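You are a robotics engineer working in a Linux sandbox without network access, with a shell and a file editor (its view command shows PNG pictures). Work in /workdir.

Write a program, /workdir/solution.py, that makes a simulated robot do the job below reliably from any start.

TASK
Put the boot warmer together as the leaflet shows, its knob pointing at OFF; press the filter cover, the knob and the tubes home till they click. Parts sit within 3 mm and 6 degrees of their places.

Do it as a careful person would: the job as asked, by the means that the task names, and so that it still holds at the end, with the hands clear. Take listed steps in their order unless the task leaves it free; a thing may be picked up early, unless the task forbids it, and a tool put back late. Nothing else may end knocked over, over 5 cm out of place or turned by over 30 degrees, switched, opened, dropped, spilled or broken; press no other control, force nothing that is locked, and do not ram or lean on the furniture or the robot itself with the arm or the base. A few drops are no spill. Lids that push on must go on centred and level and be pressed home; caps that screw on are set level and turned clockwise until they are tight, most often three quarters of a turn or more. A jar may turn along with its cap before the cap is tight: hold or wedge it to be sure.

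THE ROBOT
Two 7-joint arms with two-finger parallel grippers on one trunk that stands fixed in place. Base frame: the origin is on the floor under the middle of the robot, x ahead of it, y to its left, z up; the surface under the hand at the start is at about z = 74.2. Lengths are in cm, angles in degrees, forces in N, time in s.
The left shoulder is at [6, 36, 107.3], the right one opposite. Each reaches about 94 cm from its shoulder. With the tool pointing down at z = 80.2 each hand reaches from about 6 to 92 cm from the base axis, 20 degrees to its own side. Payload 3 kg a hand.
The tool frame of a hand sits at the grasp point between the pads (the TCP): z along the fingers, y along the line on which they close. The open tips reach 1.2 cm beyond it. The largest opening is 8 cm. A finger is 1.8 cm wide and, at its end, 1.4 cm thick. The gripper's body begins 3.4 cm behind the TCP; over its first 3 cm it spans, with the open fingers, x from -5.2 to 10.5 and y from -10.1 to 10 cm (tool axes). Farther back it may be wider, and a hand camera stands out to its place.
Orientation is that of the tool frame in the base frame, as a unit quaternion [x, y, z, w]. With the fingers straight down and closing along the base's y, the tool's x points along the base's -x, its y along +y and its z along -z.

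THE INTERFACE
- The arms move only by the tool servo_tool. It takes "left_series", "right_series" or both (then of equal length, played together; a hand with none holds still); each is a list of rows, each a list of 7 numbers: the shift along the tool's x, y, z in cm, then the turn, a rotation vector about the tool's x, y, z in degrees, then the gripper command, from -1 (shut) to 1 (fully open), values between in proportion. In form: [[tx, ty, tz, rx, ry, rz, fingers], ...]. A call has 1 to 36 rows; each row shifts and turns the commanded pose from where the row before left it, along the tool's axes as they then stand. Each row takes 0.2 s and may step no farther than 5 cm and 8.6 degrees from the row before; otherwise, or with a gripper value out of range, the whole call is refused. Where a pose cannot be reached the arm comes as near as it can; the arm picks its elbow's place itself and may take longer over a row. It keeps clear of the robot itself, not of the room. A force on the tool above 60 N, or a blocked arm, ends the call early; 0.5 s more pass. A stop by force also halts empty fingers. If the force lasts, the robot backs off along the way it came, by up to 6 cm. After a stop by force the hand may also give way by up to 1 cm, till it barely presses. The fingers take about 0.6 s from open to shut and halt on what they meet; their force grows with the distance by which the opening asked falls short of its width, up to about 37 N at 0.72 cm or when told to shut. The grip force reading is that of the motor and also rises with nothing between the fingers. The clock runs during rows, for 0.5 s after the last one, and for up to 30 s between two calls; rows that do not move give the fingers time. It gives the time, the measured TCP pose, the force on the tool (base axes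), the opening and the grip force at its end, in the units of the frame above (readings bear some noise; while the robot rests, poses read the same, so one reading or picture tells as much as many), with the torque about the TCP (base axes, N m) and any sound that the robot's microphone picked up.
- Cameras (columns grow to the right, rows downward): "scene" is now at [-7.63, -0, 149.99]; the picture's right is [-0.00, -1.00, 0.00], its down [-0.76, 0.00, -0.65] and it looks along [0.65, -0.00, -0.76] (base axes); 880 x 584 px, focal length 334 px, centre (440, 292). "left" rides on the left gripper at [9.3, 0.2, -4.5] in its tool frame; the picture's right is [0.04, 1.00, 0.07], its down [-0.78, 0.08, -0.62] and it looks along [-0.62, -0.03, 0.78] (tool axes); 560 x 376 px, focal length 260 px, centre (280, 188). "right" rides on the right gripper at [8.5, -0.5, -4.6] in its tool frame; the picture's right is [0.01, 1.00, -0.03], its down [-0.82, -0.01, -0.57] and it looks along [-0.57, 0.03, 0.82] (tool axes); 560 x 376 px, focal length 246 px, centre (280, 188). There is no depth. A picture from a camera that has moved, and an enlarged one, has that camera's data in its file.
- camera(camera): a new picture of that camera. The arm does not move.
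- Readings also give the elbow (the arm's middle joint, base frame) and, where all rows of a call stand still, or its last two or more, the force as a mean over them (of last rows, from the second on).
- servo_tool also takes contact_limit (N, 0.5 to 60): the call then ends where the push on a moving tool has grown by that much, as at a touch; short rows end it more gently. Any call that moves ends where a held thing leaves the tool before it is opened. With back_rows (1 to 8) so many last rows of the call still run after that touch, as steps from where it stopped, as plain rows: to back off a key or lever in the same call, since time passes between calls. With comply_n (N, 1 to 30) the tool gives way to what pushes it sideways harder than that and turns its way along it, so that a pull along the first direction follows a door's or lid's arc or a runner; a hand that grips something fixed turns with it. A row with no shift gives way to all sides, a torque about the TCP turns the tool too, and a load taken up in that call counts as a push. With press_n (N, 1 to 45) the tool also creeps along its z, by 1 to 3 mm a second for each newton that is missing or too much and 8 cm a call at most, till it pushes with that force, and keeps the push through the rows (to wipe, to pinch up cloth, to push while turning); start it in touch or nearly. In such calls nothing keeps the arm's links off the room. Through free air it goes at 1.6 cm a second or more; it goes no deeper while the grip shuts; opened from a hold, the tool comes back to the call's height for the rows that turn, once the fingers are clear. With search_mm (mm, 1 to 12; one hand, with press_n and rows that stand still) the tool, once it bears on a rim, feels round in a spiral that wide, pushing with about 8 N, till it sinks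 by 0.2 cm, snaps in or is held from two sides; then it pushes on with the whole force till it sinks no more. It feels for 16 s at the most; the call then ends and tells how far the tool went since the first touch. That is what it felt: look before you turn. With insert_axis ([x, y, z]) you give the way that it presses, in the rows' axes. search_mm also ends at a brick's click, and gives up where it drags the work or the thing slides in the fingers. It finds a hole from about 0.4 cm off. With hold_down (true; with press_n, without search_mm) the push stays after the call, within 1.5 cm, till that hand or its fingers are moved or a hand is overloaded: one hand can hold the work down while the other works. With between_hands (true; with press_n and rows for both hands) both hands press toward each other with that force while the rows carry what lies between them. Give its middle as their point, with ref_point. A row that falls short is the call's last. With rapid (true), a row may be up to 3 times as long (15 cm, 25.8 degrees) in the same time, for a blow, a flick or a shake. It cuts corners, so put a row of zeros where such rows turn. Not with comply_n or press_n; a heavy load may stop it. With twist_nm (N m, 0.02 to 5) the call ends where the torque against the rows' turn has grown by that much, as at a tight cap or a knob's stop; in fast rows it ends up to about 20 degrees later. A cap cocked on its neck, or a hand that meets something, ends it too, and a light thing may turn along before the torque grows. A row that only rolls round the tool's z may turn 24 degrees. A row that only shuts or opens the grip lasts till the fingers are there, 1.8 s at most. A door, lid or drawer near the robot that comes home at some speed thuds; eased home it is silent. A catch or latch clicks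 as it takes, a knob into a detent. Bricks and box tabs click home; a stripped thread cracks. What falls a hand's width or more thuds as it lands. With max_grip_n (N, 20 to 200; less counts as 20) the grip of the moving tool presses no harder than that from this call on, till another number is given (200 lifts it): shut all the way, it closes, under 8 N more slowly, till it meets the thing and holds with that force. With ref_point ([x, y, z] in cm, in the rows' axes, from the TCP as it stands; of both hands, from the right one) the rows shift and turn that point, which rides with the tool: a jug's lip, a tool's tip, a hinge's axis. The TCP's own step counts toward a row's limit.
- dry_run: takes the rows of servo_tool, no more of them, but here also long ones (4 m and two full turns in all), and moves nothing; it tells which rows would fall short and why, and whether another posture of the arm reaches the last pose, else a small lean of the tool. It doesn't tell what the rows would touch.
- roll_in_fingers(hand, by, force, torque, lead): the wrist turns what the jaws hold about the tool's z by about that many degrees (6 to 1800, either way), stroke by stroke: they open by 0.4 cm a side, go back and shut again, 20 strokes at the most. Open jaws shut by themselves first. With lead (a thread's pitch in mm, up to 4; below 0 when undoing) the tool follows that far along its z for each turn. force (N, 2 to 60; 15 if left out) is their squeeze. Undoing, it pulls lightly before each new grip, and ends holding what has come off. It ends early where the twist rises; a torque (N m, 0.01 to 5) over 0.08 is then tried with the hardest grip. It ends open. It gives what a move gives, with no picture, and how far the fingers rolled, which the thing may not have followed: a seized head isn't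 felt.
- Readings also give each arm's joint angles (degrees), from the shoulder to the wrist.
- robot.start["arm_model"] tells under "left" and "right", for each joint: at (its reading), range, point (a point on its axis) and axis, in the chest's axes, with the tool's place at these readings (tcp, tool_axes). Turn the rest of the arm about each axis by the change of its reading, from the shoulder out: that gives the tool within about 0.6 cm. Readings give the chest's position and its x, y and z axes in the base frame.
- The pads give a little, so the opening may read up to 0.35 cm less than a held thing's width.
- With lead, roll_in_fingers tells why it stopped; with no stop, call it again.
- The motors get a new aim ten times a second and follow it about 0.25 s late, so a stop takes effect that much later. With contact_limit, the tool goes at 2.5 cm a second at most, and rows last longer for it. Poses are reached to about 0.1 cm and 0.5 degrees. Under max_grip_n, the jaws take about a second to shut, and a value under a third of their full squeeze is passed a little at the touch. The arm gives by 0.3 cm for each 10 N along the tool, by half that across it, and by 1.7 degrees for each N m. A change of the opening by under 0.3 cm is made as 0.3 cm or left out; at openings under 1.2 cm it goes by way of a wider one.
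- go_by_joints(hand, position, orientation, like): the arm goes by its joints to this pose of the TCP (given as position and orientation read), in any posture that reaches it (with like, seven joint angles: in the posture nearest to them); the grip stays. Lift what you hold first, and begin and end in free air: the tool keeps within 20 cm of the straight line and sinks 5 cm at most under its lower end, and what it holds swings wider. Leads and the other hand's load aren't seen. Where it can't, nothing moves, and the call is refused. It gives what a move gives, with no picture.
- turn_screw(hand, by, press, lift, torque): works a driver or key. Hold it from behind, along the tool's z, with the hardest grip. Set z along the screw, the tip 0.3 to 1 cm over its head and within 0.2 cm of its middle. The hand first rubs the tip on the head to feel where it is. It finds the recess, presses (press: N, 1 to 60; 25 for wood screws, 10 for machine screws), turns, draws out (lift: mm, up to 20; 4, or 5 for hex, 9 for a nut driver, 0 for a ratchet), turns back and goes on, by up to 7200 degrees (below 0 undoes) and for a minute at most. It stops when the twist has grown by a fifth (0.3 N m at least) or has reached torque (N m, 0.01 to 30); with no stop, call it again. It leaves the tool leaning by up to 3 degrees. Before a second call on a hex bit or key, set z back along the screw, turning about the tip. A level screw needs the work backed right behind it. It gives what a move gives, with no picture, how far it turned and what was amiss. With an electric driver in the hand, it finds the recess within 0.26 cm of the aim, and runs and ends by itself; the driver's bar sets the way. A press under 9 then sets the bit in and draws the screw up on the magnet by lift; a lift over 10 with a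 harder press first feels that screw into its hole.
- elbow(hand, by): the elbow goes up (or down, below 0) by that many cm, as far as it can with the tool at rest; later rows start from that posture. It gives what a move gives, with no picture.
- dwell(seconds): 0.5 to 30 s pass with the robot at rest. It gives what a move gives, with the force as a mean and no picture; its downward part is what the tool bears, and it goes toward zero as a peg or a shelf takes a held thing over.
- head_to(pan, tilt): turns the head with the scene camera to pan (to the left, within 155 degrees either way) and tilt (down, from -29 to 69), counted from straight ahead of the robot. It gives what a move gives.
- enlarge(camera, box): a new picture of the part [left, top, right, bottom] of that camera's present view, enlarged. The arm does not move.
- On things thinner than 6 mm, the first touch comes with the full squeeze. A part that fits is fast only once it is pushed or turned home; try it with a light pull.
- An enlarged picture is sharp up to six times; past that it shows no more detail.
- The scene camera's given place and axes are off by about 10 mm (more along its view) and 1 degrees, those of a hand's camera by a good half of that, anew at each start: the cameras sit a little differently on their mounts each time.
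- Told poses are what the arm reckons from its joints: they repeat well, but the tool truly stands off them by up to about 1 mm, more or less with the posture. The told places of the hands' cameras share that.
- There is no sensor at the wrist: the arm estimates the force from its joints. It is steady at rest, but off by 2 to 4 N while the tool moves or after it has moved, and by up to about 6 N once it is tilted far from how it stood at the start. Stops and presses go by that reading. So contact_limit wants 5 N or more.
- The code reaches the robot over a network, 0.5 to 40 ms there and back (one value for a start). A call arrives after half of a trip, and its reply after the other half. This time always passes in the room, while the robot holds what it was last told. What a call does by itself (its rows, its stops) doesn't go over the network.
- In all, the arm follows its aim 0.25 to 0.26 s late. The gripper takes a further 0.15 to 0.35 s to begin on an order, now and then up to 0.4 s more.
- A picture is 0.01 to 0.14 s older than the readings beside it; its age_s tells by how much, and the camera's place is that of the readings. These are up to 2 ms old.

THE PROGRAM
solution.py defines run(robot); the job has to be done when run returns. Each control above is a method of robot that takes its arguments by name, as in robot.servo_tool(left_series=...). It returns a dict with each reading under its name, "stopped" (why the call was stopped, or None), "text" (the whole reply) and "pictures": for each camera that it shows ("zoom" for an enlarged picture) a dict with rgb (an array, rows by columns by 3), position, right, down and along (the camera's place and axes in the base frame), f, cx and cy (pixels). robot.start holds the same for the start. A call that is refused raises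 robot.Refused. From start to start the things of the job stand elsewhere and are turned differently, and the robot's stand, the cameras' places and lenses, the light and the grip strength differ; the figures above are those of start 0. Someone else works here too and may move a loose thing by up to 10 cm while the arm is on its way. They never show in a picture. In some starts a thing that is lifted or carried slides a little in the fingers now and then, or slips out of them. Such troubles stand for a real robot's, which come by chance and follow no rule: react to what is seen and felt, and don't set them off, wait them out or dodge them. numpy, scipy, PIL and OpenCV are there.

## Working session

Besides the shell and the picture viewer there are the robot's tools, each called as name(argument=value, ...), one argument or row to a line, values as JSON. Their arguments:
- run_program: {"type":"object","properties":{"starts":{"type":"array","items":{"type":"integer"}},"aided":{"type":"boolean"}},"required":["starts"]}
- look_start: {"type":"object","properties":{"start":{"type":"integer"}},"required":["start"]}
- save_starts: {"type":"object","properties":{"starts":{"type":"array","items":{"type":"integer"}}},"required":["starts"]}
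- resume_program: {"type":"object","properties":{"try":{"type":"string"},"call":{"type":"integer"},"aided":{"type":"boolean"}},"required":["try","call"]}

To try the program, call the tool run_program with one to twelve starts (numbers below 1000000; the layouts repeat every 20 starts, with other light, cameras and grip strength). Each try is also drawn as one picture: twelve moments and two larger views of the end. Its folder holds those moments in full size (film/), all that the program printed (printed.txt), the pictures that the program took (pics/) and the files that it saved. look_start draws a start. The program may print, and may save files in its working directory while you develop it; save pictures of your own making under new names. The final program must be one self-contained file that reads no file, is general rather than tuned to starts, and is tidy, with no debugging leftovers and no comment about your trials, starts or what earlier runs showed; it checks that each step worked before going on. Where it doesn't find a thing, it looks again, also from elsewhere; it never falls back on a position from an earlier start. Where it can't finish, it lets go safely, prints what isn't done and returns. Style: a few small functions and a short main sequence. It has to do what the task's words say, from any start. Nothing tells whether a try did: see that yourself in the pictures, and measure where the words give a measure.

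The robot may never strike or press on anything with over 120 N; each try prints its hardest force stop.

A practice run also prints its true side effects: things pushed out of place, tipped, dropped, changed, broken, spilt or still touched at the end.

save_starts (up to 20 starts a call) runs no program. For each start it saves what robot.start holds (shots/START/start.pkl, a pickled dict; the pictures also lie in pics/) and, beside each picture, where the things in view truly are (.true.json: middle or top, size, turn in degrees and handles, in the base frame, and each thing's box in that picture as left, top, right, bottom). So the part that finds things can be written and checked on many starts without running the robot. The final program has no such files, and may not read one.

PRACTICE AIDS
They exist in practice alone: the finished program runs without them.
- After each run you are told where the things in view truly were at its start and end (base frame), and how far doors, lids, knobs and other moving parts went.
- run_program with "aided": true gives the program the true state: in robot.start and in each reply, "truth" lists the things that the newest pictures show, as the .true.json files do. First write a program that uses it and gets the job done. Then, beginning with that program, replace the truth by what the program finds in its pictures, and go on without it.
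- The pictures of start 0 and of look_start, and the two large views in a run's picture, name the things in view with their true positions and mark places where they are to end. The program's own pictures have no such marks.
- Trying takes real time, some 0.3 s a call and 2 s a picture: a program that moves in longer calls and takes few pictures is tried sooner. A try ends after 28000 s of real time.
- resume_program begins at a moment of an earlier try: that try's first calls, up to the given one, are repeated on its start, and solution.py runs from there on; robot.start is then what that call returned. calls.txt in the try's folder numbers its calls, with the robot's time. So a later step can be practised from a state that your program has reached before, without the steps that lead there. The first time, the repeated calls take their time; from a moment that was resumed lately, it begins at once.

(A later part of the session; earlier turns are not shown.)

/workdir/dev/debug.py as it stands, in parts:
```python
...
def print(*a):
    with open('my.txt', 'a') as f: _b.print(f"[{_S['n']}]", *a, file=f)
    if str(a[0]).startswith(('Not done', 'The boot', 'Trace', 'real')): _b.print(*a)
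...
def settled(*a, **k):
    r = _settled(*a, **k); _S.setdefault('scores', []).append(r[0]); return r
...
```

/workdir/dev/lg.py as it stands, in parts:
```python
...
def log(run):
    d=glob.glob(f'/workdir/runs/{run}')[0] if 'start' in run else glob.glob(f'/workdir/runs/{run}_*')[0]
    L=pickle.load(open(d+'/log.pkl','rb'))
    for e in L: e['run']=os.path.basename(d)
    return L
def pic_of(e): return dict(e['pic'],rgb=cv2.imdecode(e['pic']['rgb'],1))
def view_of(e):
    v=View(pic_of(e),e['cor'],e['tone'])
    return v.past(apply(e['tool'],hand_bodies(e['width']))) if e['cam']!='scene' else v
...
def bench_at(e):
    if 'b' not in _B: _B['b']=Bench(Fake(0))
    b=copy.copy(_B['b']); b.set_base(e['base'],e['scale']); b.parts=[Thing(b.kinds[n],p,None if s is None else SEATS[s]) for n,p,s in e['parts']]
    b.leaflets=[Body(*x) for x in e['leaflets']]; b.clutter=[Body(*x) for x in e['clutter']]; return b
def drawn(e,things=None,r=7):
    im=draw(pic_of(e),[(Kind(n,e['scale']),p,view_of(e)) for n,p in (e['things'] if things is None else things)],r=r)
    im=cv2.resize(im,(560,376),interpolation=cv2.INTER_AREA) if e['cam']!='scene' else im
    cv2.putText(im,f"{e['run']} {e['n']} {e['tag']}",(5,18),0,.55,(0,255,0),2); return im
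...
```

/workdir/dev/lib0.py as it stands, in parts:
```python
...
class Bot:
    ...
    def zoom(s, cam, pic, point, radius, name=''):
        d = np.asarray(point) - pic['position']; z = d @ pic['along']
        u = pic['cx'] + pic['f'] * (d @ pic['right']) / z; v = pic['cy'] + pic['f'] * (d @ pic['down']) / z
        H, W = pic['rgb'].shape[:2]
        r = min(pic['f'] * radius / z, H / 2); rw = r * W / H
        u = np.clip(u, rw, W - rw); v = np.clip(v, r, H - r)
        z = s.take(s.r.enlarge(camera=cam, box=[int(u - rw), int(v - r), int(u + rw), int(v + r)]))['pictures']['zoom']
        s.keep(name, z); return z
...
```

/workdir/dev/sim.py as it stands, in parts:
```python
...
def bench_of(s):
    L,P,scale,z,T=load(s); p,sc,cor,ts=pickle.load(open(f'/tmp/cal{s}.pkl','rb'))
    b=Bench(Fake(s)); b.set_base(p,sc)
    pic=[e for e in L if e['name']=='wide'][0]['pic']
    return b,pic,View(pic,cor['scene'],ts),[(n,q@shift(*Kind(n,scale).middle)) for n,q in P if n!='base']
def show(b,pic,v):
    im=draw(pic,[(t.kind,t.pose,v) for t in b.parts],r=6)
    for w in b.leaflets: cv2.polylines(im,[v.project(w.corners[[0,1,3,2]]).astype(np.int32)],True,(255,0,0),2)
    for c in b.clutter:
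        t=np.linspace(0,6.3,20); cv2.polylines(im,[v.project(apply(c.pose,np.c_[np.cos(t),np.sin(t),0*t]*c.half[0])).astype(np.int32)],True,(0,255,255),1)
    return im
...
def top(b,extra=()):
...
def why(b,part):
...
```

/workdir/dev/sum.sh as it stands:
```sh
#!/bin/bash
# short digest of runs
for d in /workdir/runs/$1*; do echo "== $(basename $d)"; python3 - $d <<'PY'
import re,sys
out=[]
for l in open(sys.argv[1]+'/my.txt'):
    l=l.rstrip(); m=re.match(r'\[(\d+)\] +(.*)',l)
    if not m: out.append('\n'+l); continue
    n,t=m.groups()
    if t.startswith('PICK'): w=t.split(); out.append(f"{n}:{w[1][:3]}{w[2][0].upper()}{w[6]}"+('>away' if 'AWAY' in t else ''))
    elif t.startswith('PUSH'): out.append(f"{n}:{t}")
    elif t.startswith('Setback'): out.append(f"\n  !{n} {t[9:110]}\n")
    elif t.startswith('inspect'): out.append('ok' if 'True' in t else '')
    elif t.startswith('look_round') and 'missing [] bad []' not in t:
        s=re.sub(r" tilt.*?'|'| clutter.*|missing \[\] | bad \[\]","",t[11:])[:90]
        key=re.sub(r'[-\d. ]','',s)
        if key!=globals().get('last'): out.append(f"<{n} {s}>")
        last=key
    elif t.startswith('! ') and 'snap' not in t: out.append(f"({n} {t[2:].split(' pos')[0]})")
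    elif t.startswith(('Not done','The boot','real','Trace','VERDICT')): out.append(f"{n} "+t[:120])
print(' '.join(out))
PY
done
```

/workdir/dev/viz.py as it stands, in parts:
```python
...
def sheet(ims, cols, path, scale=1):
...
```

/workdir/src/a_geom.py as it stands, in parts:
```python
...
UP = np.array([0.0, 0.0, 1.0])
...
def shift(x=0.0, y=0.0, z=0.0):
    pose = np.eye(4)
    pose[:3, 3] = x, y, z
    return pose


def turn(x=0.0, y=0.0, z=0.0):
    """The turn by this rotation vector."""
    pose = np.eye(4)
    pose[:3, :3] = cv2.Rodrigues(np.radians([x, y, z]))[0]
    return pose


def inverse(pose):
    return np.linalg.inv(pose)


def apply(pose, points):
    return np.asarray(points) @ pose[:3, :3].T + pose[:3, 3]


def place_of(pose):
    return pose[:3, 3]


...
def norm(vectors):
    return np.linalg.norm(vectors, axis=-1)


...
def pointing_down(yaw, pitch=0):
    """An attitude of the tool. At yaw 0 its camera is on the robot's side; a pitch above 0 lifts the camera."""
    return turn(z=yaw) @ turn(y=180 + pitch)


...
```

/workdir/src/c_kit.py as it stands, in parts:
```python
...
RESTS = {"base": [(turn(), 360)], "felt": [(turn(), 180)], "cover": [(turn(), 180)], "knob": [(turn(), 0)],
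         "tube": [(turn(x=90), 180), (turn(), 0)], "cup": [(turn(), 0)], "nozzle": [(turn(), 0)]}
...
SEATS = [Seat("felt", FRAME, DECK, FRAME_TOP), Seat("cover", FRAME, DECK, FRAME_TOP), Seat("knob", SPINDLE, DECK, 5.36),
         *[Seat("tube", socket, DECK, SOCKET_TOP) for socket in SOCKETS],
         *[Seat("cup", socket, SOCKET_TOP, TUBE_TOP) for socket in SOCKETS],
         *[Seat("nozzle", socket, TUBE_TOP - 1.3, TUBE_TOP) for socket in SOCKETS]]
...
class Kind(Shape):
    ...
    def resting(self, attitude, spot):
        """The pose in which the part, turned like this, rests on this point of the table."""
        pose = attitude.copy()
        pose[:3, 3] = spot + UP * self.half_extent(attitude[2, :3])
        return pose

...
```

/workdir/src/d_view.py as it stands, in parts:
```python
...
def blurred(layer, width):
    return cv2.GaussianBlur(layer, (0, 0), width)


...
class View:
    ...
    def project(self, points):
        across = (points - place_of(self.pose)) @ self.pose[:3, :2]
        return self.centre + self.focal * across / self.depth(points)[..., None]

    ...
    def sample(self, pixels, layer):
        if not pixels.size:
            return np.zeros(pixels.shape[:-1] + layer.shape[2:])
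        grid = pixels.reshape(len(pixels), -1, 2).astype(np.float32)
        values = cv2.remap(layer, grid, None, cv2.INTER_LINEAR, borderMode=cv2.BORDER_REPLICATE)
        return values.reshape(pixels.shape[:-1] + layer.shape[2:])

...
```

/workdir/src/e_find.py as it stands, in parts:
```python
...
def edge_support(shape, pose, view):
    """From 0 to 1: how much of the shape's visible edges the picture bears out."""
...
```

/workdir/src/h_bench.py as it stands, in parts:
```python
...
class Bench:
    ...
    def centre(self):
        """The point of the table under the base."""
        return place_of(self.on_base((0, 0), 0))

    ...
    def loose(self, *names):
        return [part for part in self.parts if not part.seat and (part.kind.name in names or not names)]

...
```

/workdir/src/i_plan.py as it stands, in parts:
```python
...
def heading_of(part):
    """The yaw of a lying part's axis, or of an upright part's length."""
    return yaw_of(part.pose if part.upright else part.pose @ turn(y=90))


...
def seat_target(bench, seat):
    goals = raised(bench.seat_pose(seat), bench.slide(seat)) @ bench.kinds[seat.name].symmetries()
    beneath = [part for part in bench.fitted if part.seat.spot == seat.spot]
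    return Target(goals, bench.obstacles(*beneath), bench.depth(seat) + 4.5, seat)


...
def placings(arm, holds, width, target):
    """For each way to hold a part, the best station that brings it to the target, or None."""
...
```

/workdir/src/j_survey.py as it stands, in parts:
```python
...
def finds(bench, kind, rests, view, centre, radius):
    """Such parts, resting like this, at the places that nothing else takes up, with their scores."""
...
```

```bash
cd /workdir; dev/sum.sh 025
```

```text
== 025_start40
45:felL7 ok 65:covR0 ok 84:knoL0 
  !87 the knob is not where it was seen.
 90:knoL0 (102 servo_tool l {'press_n': 10, 'search_mm': 4} ft hand): it sank and bears again, or is held from two sides []) ok 120:PUSH tube [-2.95 -0.53 -0.  ] 129:PUSH tube [-2.96 -0.47 -0.  ] 136:nozL15>away 149:tubR45 ok 171:tubL20 (184 servo_tool l {'press_n': 10, 'search_mm': 4}  []) ok 195:cupR0 ok 212:cupL0 ok 230:nozR0 ok 248:nozR15 ok 266 The boot warmer is put together. 266 VERDICT [] clicks 4 266 real 569 s, cpu 84
== 025_start42
<35 missing [cup]> 42:felR0 ok 62:covR0 (73 servo_tool r {'press_n': 10, 'search_mm': 4} ht hand): it sank and bears again, or is held from two sides []) ok 89:knoR0 ok 108:tubR30 ok 129:tubL15  
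  !152 no way was found to take the cup.
 
  !154 no way was found to take the cup.
 
  !156 no way was found to take the cup.
 
  !158 no way was found to take the cup.
 
  !160 no way was found to take the cup.
 
  !162 no way was found to take the cup.
 
  !164 no way was found to take the cup.
 
  !166 no way was found to take the cup.
 
  !168 no way was found to take the cup.
 
  !170 no way was found to take the cup.
 
  !172 no way was found to take the cup.
 
  !174 no way was found to take the cup.
 176 Not done: the tube clicked, but does not look as if it sat right; a cup is not fitted; a cup is not fitted; a nozzle is  176 VERDICT ['cup 14.21 0', 'cup 13.49 0', 'nozzle 29.06 0', 'nozzle 30.48 0'] clicks 4 176 real 543 s, cpu 162
== 025_start44
<34 missing [felt]> <42 missing [felt] bad [tube err [ 0.83  0.08 -0.01]]> <50 bad [tube err [ 0.83  0.08 -0.01]]> 50:tubL0>away <64 bad [tube err [ 0.83  0.08 -0.01], felt err [ 0.74 -0.01  0.06]]> 64:felL23 
  !76 the felt does not sit well in the fingers.
 <79 bad [tube err [ 0.83  0.08 -0.01]]> 79:felL22 ok 100:covR0 (107 servo_tool r {} stopped in row 5 (right hand): the held thing left the tool []) 
  !108 the cover slipped.
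 111:covR0 ok 133:knoR30 (144 servo_tool r {'press_n': 10, 'search_mm': 4}  []) ok 161:tubL0 ok 189:tubL45 
  !193 the tube lies otherwise than it was seen.
 197:tubL45 (212 servo_tool l {'press_n': 10, 'search_mm': 4}  []) ok 226:cupR0 ok 244:cupR0 ok 260:nozR0 ok 278:nozL0 ok <296 bad [cup err [ 0.25 -0.17 -0.04]]> 296 Not done: the tube sits in its place, but was not heard to click. 296 VERDICT [] clicks 3 296 real 651 s, cpu 94
== 025_start46
<33 bad [tube err [-1.31  0.07 -0.01]]> 42:felR0 ok 63:covR0 ok 82:knoR30 ok 104:tubR31 ok 126:tubR24 
  !129 the tube lies otherwise than it was seen.
 132:cupL15>away 147:nozL0>away 
  !161 no way was found to take the tube.
 
  !162 no way was found to take the tube.
 
  !163 no way was found to take the tube.
 
  !164 no way was found to take the tube.
 
  !165 no way was found to take the tube.
 
  !166 no way was found to take the tube.
 
  !167 no way was found to take the tube.
 
  !168 no way was found to take the tube.
 
  !169 no way was found to take the tube.
 170 Not done: a tube is not fitted; a cup is not fitted; a cup is not fitted; a nozzle is not fitted; a nozzle is not fitted 170 VERDICT ['tube 12.12 0', 'cup 24.34 0', 'cup 26.22 0', 'nozzle 27.78 0', 'nozzle 30.89 0'] clicks 3 170 real 541 s, cpu 157
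== 025_start48
<35 bad [tube err [ 0.72  0.11 -0.12]]> 43:felL8 ok 63:covL0 ok 82:knoR0 ok <110 missing [tube]> 110:tubL15 (122 servo_tool l {'press_n': 10, 'search_mm': 4}  []) ok <138 bad [tube err [-4.76  2.85  0.02]]> 138:cupL15>away (142 go_by_joints l {}  []) 
  !149 the fingers missed the cup.
 152:cupL15>away 164:nozR0>away 
  !177 no way was found to take the tube.
 
  !178 no way was found to take the tube.
 
  !179 no way was found to take the tube.
 
  !180 no way was found to take the tube.
 
  !181 no way was found to take the tube.
 
  !182 no way was found to take the tube.
 
  !183 no way was found to take the tube.
 
  !184 no way was found to take the tube.
 185 Not done: a tube is not fitted; a cup is not fitted; a cup is not fitted; a nozzle is not fitted; a nozzle is not fitted 185 VERDICT ['tube 12.43 0', 'cup 24.83 0', 'cup 31.00 0', 'nozzle 34.47 0', 'nozzle 25.39 0'] clicks 3 185 real 534 s, cpu 113
== 025_start50
46:felR0 ok 68:covL30 ok 93:knoL0 
  !101 the fingers missed the knob.
 104:knoL15 (117 servo_tool l {'press_n': 10, 'search_mm': 4} ft hand): it sank and bears again, or is held from two sides []) ok 133:tubR0 ok 151:tubR45 ok 175:cupR0 ok 193:cupL0 (201 servo_tool l {} stopped in row 8 (left hand): the held thing left the tool ['heard: thud']) 
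  !202 the cup slipped.
 
  !204 the cup slipped.
 207:cupL0 (219 servo_tool l {}  ['heard: thud']) ok <224 bad [cup err [ 0.3  -0.07  0.02]]> 224:nozL0 ok 240:nozR0 ok <257 bad [cup err [ 0.3  -0.07  0.02], nozzle err [0.25 0.08 0.13]]> 257 The boot warmer is put together. 257 VERDICT [] clicks 4 257 real 508 s, cpu 72
== 025_start51
44:felR0 ok 64:covL15 ok 93:knoR0 ok 120:tubR45 ok 142:tubL15 ok 164:cupR0 ok 181:cupR15 ok 199:nozR0 ok 216:nozL0 ok 235 The boot warmer is put together. 235 VERDICT [] clicks 4 235 real 482 s, cpu 66
== 025_start55
43:felL0 ok 64:PUSH cover [-1.6  -2.54 -0.  ] 74:covL7 ok 95:knoR45>away 108:knoR15 
  !110 the knob is not where it was seen.
 112:knoR0 ok 138:tubL0 ok 165:tubL30 ok 195:cupR0 ok 212:cupL15 (225 servo_tool l {'press_n': 10, 'search_mm': 4} ft hand): it sank and bears again, or is held from two sides []) ok 232:nozL0 ok 249:nozL0 ok 269 The boot warmer is put together. 269 VERDICT [] clicks 4 269 real 572 s, cpu 78
```

```bash
cd /workdir/dev && sed -n '/^\[20[89]\]/,/^\[225\]/p' ../runs/025_start44/mycalls.txt | cut -c1-190; grep -E "^\[(20[0-9]|21[0-9]|22[0-4])\]" ../runs/025_start44/my.txt | cut -c1-170; grep -E "^\[(14[0-9]|15[0-2])\]" ../runs/025_start42/my.txt | cut -c1-170; python3 - <<'EOF'
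from lg import *
ims=[]
for r,n,name in (('025_start42',152,'cup'),('025_start46',132,'tube'),('025_start48',138,'tube')):
    e=[e for e in log(r) if e['n']<=n and e['tag']=='round'][-1]
    b=bench_at(e)
    for p in b.loose(name): why(b,p)
    ims+=[cv2.resize(top(b),(880,584)),show(b,pic_of(e),view_of(e))]
sheet(ims,2,'/tmp/v.png')
EOF
```

```text
[208] t=None enlarge left
[209] t=None enlarge scene
[210] t=567.0 servo_tool l {}  [] pos [71.61, -23.83, 95.69] F [-0.4, 0.3, -2.2] w 3.65
[211] t=569.0 servo_tool l {'contact_limit': 6} hand): the force on the tool changed by as much as was asked [] pos [71.61, -23.81, 94.45] F [-0.4, 0.8, -2.3] w 3.65
[212] t=587.3 servo_tool l {'press_n': 10, 'search_mm': 4}  [] pos [71.59, -23.84, 92.47] F [1.4, -0.4, 6.2] w 3.65the left tool went since the first touch: [-0.04, 0.02, 0.0]
[213] t=590.2 servo_tool l {'press_n': 20}  [] pos [71.64, -23.82, 92.45] F [-1.1, 1.7, 20.3] w 3.65
[214] t=592.2 servo_tool l {}  [] pos [71.64, -23.79, 92.47] F [0.6, 0.6, -1.1] w 4.33
[215] t=593.7 servo_tool l {}  [] pos [71.58, -23.85, 97.41] F [-0.1, 0.7, -2.0] w 4.33
[216] t=594.8 servo_tool l {}  [] pos [71.64, -23.82, 99.3] F [-0.5, 1.1, -2.1] w 4.33
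[217] t=596.1 servo_tool l {}  [] pos [71.63, -23.83, 99.3] F [-0.3, 0.9, -2.4] w 8.02
[218] t=None enlarge left
[219] t=None enlarge scene
[220] t=597.4 servo_tool l {}  [] pos [71.63, -23.83, 99.3] F [-0.3, 0.9, -2.4] w 8.02
[221] t=None enlarge left
[222] t=None enlarge scene
[223] t=605.5 servo_tool l {}  [] pos [52.15, 47.2, 116.74] F [0.0, -0.5, -0.4] w 8.02
[224] t=608.0 servo_tool l {}  [] pos [35.81, 51.9, 114.32] F [1.1, 0.8, 0.2] w 8.02
[225] t=None enlarge scene
[201]  close s0.75 moved [-0.44  0.06  0.  ] err [-0.06  0.03 -0.01] tilt 90.0/90
[208]  hold s0.87 w 3.65 slid [-0.07  0.04  0.02] [-0.06 -0.05  0.24] err [-0.03  0.06  0.03] tilt 0.4/1
[209]  seat s0.73 (array([ 0.15, -0.05, -0.04]), array([-0.08,  0.02, -0.08]))
[212] ! servo_tool l {'press_n': 10, 'search_mm': 4}  [] pos [71.59, -23.84, 92.47] F [1.4, -0.4, 6.2] w 3.65
[213]  lowered [0.04 0.06 0.2 ]
[219]  seat s0.69 (array([ 0.22, -0.05, -0.02]), array([-0.  ,  0.01, -0.23]))
[219]  precheck s0.87 True off [0.25 0.   0.09] err [-0.05  0.05 -0.08] tilt 2.5/0
[222]  seat s0.68 (array([ 0.23, -0.05, -0.02]), array([-0.01,  0.01, -0.23]))
[222]  inspect s0.87 True off [ 0.25 -0.    0.09] err [-0.05  0.05 -0.09] tilt 2.6/0
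[142] ! servo_tool l {'press_n': 20}  ['heard: snap'] pos [63.27, -25.72, 86.8] F [-4.0, 1.4, 19.1] w 3.45
[142]  lowered [-0.04 -0.07 -0.21]
[148]  seat s0.00 (array([0., 0., 0.]), array([0., 0., 0.]))
[148]  inspect s0.00 False off [0. 0. 0.] err [ 0.04 -0.05 -0.04] tilt 0.0/180
[152] look_round missing ['cup'] bad [] clutter 11
[152] Setback: no way was found to take the cup.
cup [ 74.06 -23.92  75.35] reach 329 / 816
   - r w5.7 yaw-30 p15 gap0.1 tube sph55 place[None, None]
   - r w5.7 yaw-30 p15 gap-0.3 tube sph55 place[None, None]
tube [81.71 -8.61 75.  ] reach 72 / 468
   + r w3.5 yaw69 p-30 gap-0.2 leaf sph8 place[6]
   + r w3.5 yaw-111 p30 gap-0.2 leaf sph31 place[6]
   + r w3.5 yaw-110 p22 gap-0.3 leaf sph31 place[7]
   - r w3.5 yaw71 p-15 gap-1.6 leaf sph8 place[]
   - r w3.5 yaw-114 p45 gap-1.6 sock sph32 place[]
tube [76.64 11.05 75.42] reach 183 / 468
   - l w3.6 yaw104 p43 gap-1.7 base sph5 place[]
   - l w3.6 yaw90 p-0 gap-1.8 base sph5 place[]
```

View /tmp/v.png

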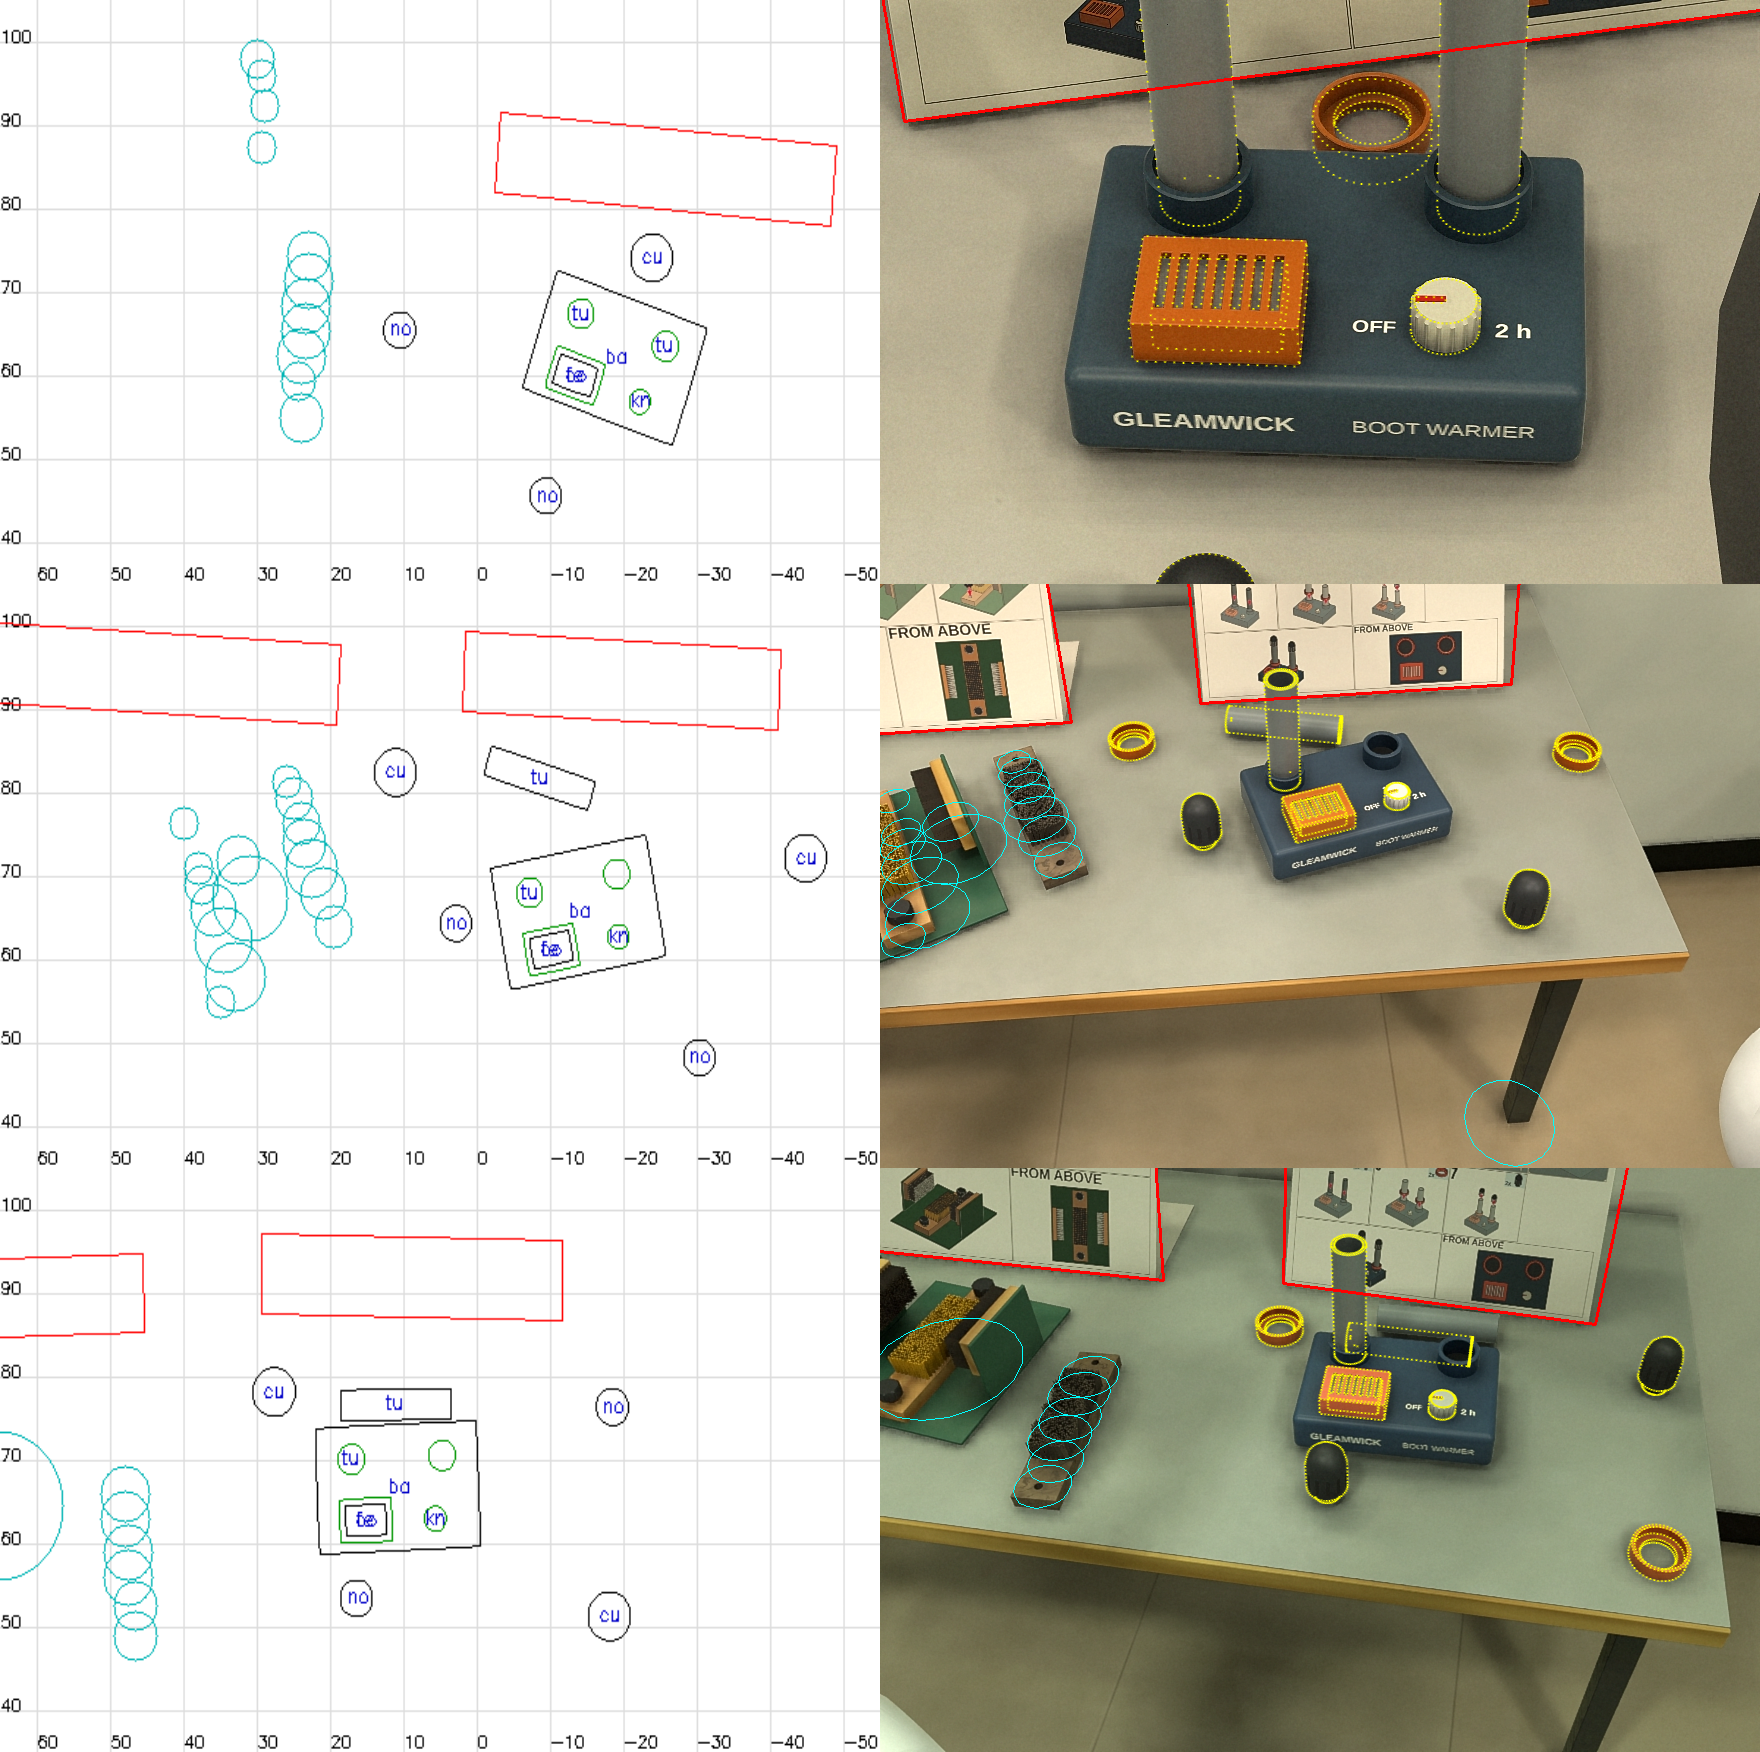

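```bash
cd /workdir/dev && grep -E "above|look_round" ../runs/025_start42/my.txt | head -8| cut -c1-150; sed -n '/^\[143\]/,/^\[154\]/p' ../runs/025_start42/mycalls.txt | cut -c1-170; python3 - <<'EOF'
from lg import *
ims=[]
for r in ('025_start48','025_start42','025_start44','025_start55'):
    ims+=[drawn(e) for e in log(r) if e['tag']=='above'][1::2][:2]
L=log('025_start42')
ims+=[drawn(e) for e in L if e['n']==148]
ims+=[drawn(e) for e in log('025_start40') if e['n']==87]
ims+=[drawn(e) for e in log('025_start55') if e['n']==110]
f=sorted(glob.glob('/workdir/runs/025_start42/pics/*.png')); print(f[-3:])
ims.append(cv2.resize(cv2.imread(f[-2])[...,::-1],(560,376)))
sheet(ims,3,'/tmp/v.png')
EOF
```

```text
[35] look_round missing ['cup'] bad [] clutter 11
[41] look_round missing [] bad [] clutter 10
[42] look_round missing [] bad [] clutter 10
[129] look_round missing ['cup'] bad [] clutter 13
[152] look_round missing ['cup'] bad [] clutter 11
[154] look_round missing ['cup'] bad [] clutter 13
[156] look_round missing ['cup'] bad [] clutter 12
[158] look_round missing ['cup'] bad [] clutter 13
[143] t=378.4 servo_tool l {}  [] pos [63.27, -25.72, 86.81] F [0.2, -0.3, -0.2] w 4.15
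[144] t=379.9 servo_tool l {}  [] pos [63.35, -25.68, 92.45] F [-0.4, -0.5, -2.3] w 4.15
[145] t=380.6 servo_tool l {}  [] pos [63.37, -25.63, 93.44] F [-0.4, -0.7, -1.8] w 4.15
[146] t=381.9 servo_tool l {}  [] pos [63.36, -25.64, 93.46] F [-0.3, -0.7, -1.7] w 7.95
[147] t=None enlarge left
[148] t=None enlarge scene
[149] t=389.9 servo_tool l {}  [] pos [66.12, 42.3, 107.82] F [1.2, -0.6, -1.0] w 7.95
[150] t=395.8 servo_tool l {}  [] pos [35.97, 51.91, 114.24] F [0.3, 1.1, 0.5] w 7.95
[151] t=None enlarge scene
[152] t=None enlarge scene
[153] t=None enlarge scene
[154] t=None enlarge scene
['/workdir/runs/025_start42/pics/208_zoom.png', '/workdir/runs/025_start42/pics/209_zoom.png', '/workdir/runs/025_start42/pics/210_zoom.png']
```

View /tmp/v.png

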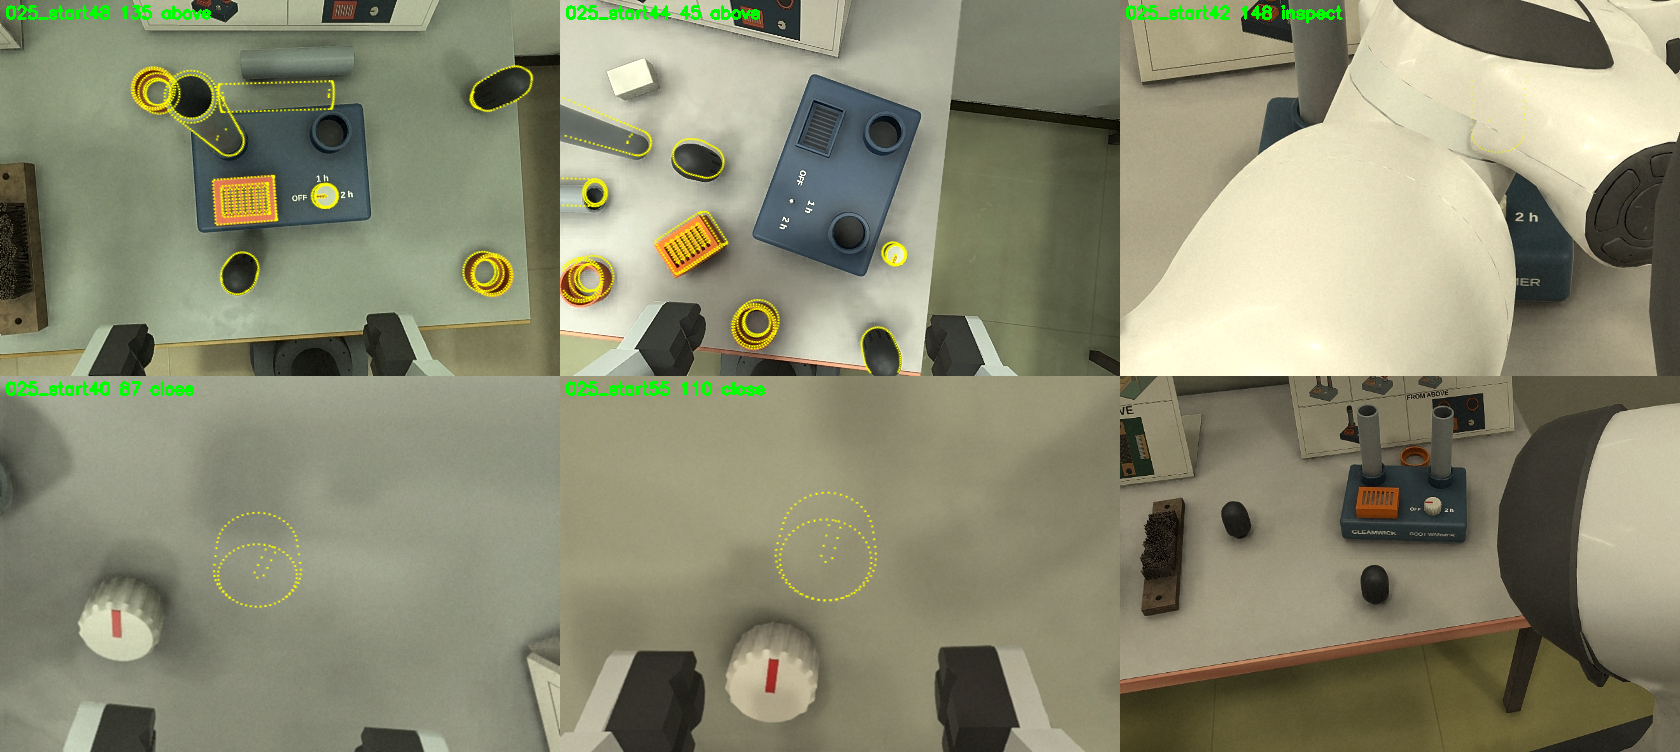

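```bash
cd /workdir/dev && python3 - <<'EOF'
from lg import *
e=[e for e in log('025_start48') if e['tag']=='above'][1]
b=bench_at(e); b.parts=[p for p in b.parts if p.seat or p.kind.name!='tube']; v=view_of(e); k=b.kinds['tube']
f=sorted(finds(b,k,RESTS['tube'],v,b.centre,22),key=lambda x:-x[0])
for s,p in f[:6]: print(round(s,2),place_of(p.pose),round(heading_of(p)),round(edge_support(k,p.pose,v),2))
q=k.resting(turn(z=-178)@turn(x=90),np.r_[81.4,8.2,b.centre[2]]); s,q=settled(k,q,v); print(s,edge_support(k,q,v),place_of(q))
inner=v.project(apply(q,k.inner_points)); print(np.percentile(v.sample(inner,v.lightness),[10,50,90]),np.percentile(v.sample(inner,v.warmth),[10,50,90]))
im=pic_of(e)['rgb'][10:130,200:380]; c=np.clip(norm(v.crisp)[10:130,200:380]*255,0,255).astype(np.uint8)
ims=[cv2.resize(im,(720,480),interpolation=cv2.INTER_CUBIC),cv2.resize(np.dstack([c]*3),(720,480))]
f=sorted(glob.glob('/workdir/runs/025_start42/pics/*zoom.png')); print([os.path.basename(x) for x in f[-30:-24]])
ims+=[cv2.resize(cv2.imread(x)[...,::-1],(720,480)) for x in (f[-28],f[-30])]
sheet(ims,2,'/tmp/v.png')
e=[e for e in log('025_start42') if e['n']==152][0]; b=bench_at(e); c=b.loose('cup')[0]; arm=b.arms[1]
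for pitch in (-15,0,15,30):
    t=shift(*place_of(c.pose)+0.8*UP)@pointing_down(0,pitch)
    print(pitch,[[(p:=placings(a,[inverse(t)@c.pose],5.7,seat_target(b,s))[0]) and round(p.cost) for s in SEATS[5:7]] for a in b.arms])
EOF
```

```text
0.48 [76.64 11.05 75.42] 90 0.58
0.47 [77.21  8.43 75.42] 96 0.51
0.47 [80.73  8.21 75.42] 99 0.47
0.46 [83.51  8.17 75.42] 90 0.58
0.43 [83.52  9.82 75.42] 90 0.53
0.43 [45.69  8.85 75.42] 91 0.43
0.6068187958915007 0.6068187958915007 [81.33  8.21 75.42]
[-0.61 -0.27 -0.08] [-0.1  -0.08 -0.05]
['167_zoom.png', '168_zoom.png', '177_zoom.png', '178_zoom.png', '181_zoom.png', '182_zoom.png']
-15 [[None, None], [None, None]]
0 [[None, None], [None, None]]
15 [[None, None], [None, None]]
30 [[None, None], [None, None]]
```

View /tmp/v.png

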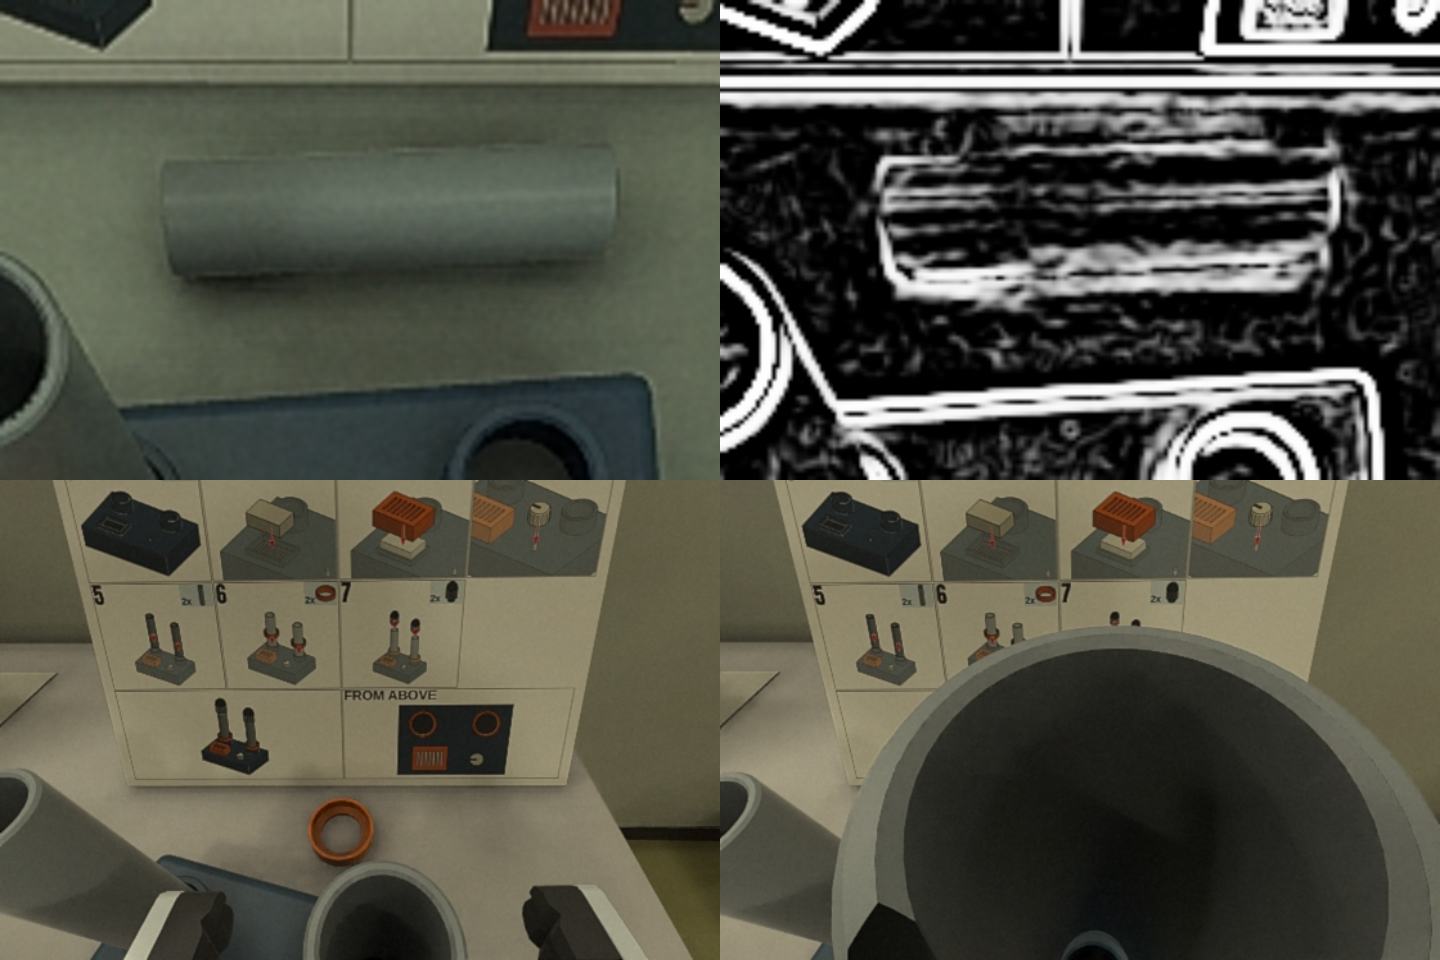

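```bash
cd /workdir/dev && python3 - <<'EOF'
from lg import *
ims=[]
def w(v): return np.dstack([np.clip(128+blurred(v.warmth,1)*700,0,255).astype(np.uint8)]*3)
e=[e for e in log('025_start48') if e['tag']=='above'][1]; ims.append(w(view_of(e)))
e=[e for e in log('025_start44') if e['tag']=='above'][1]; ims.append(w(view_of(e)))
e=[e for e in log('025_start46') if e['n']==129][0]; ims.append(w(view_of(e)))
for s in (13,5,12,17,2,6):
    b,pic,v,tr=bench_of(s); ims.append(w(v)[120:496,220:780])
sheet(ims,3,'/tmp/v.png')
EOF
```

```text
(no output)
```

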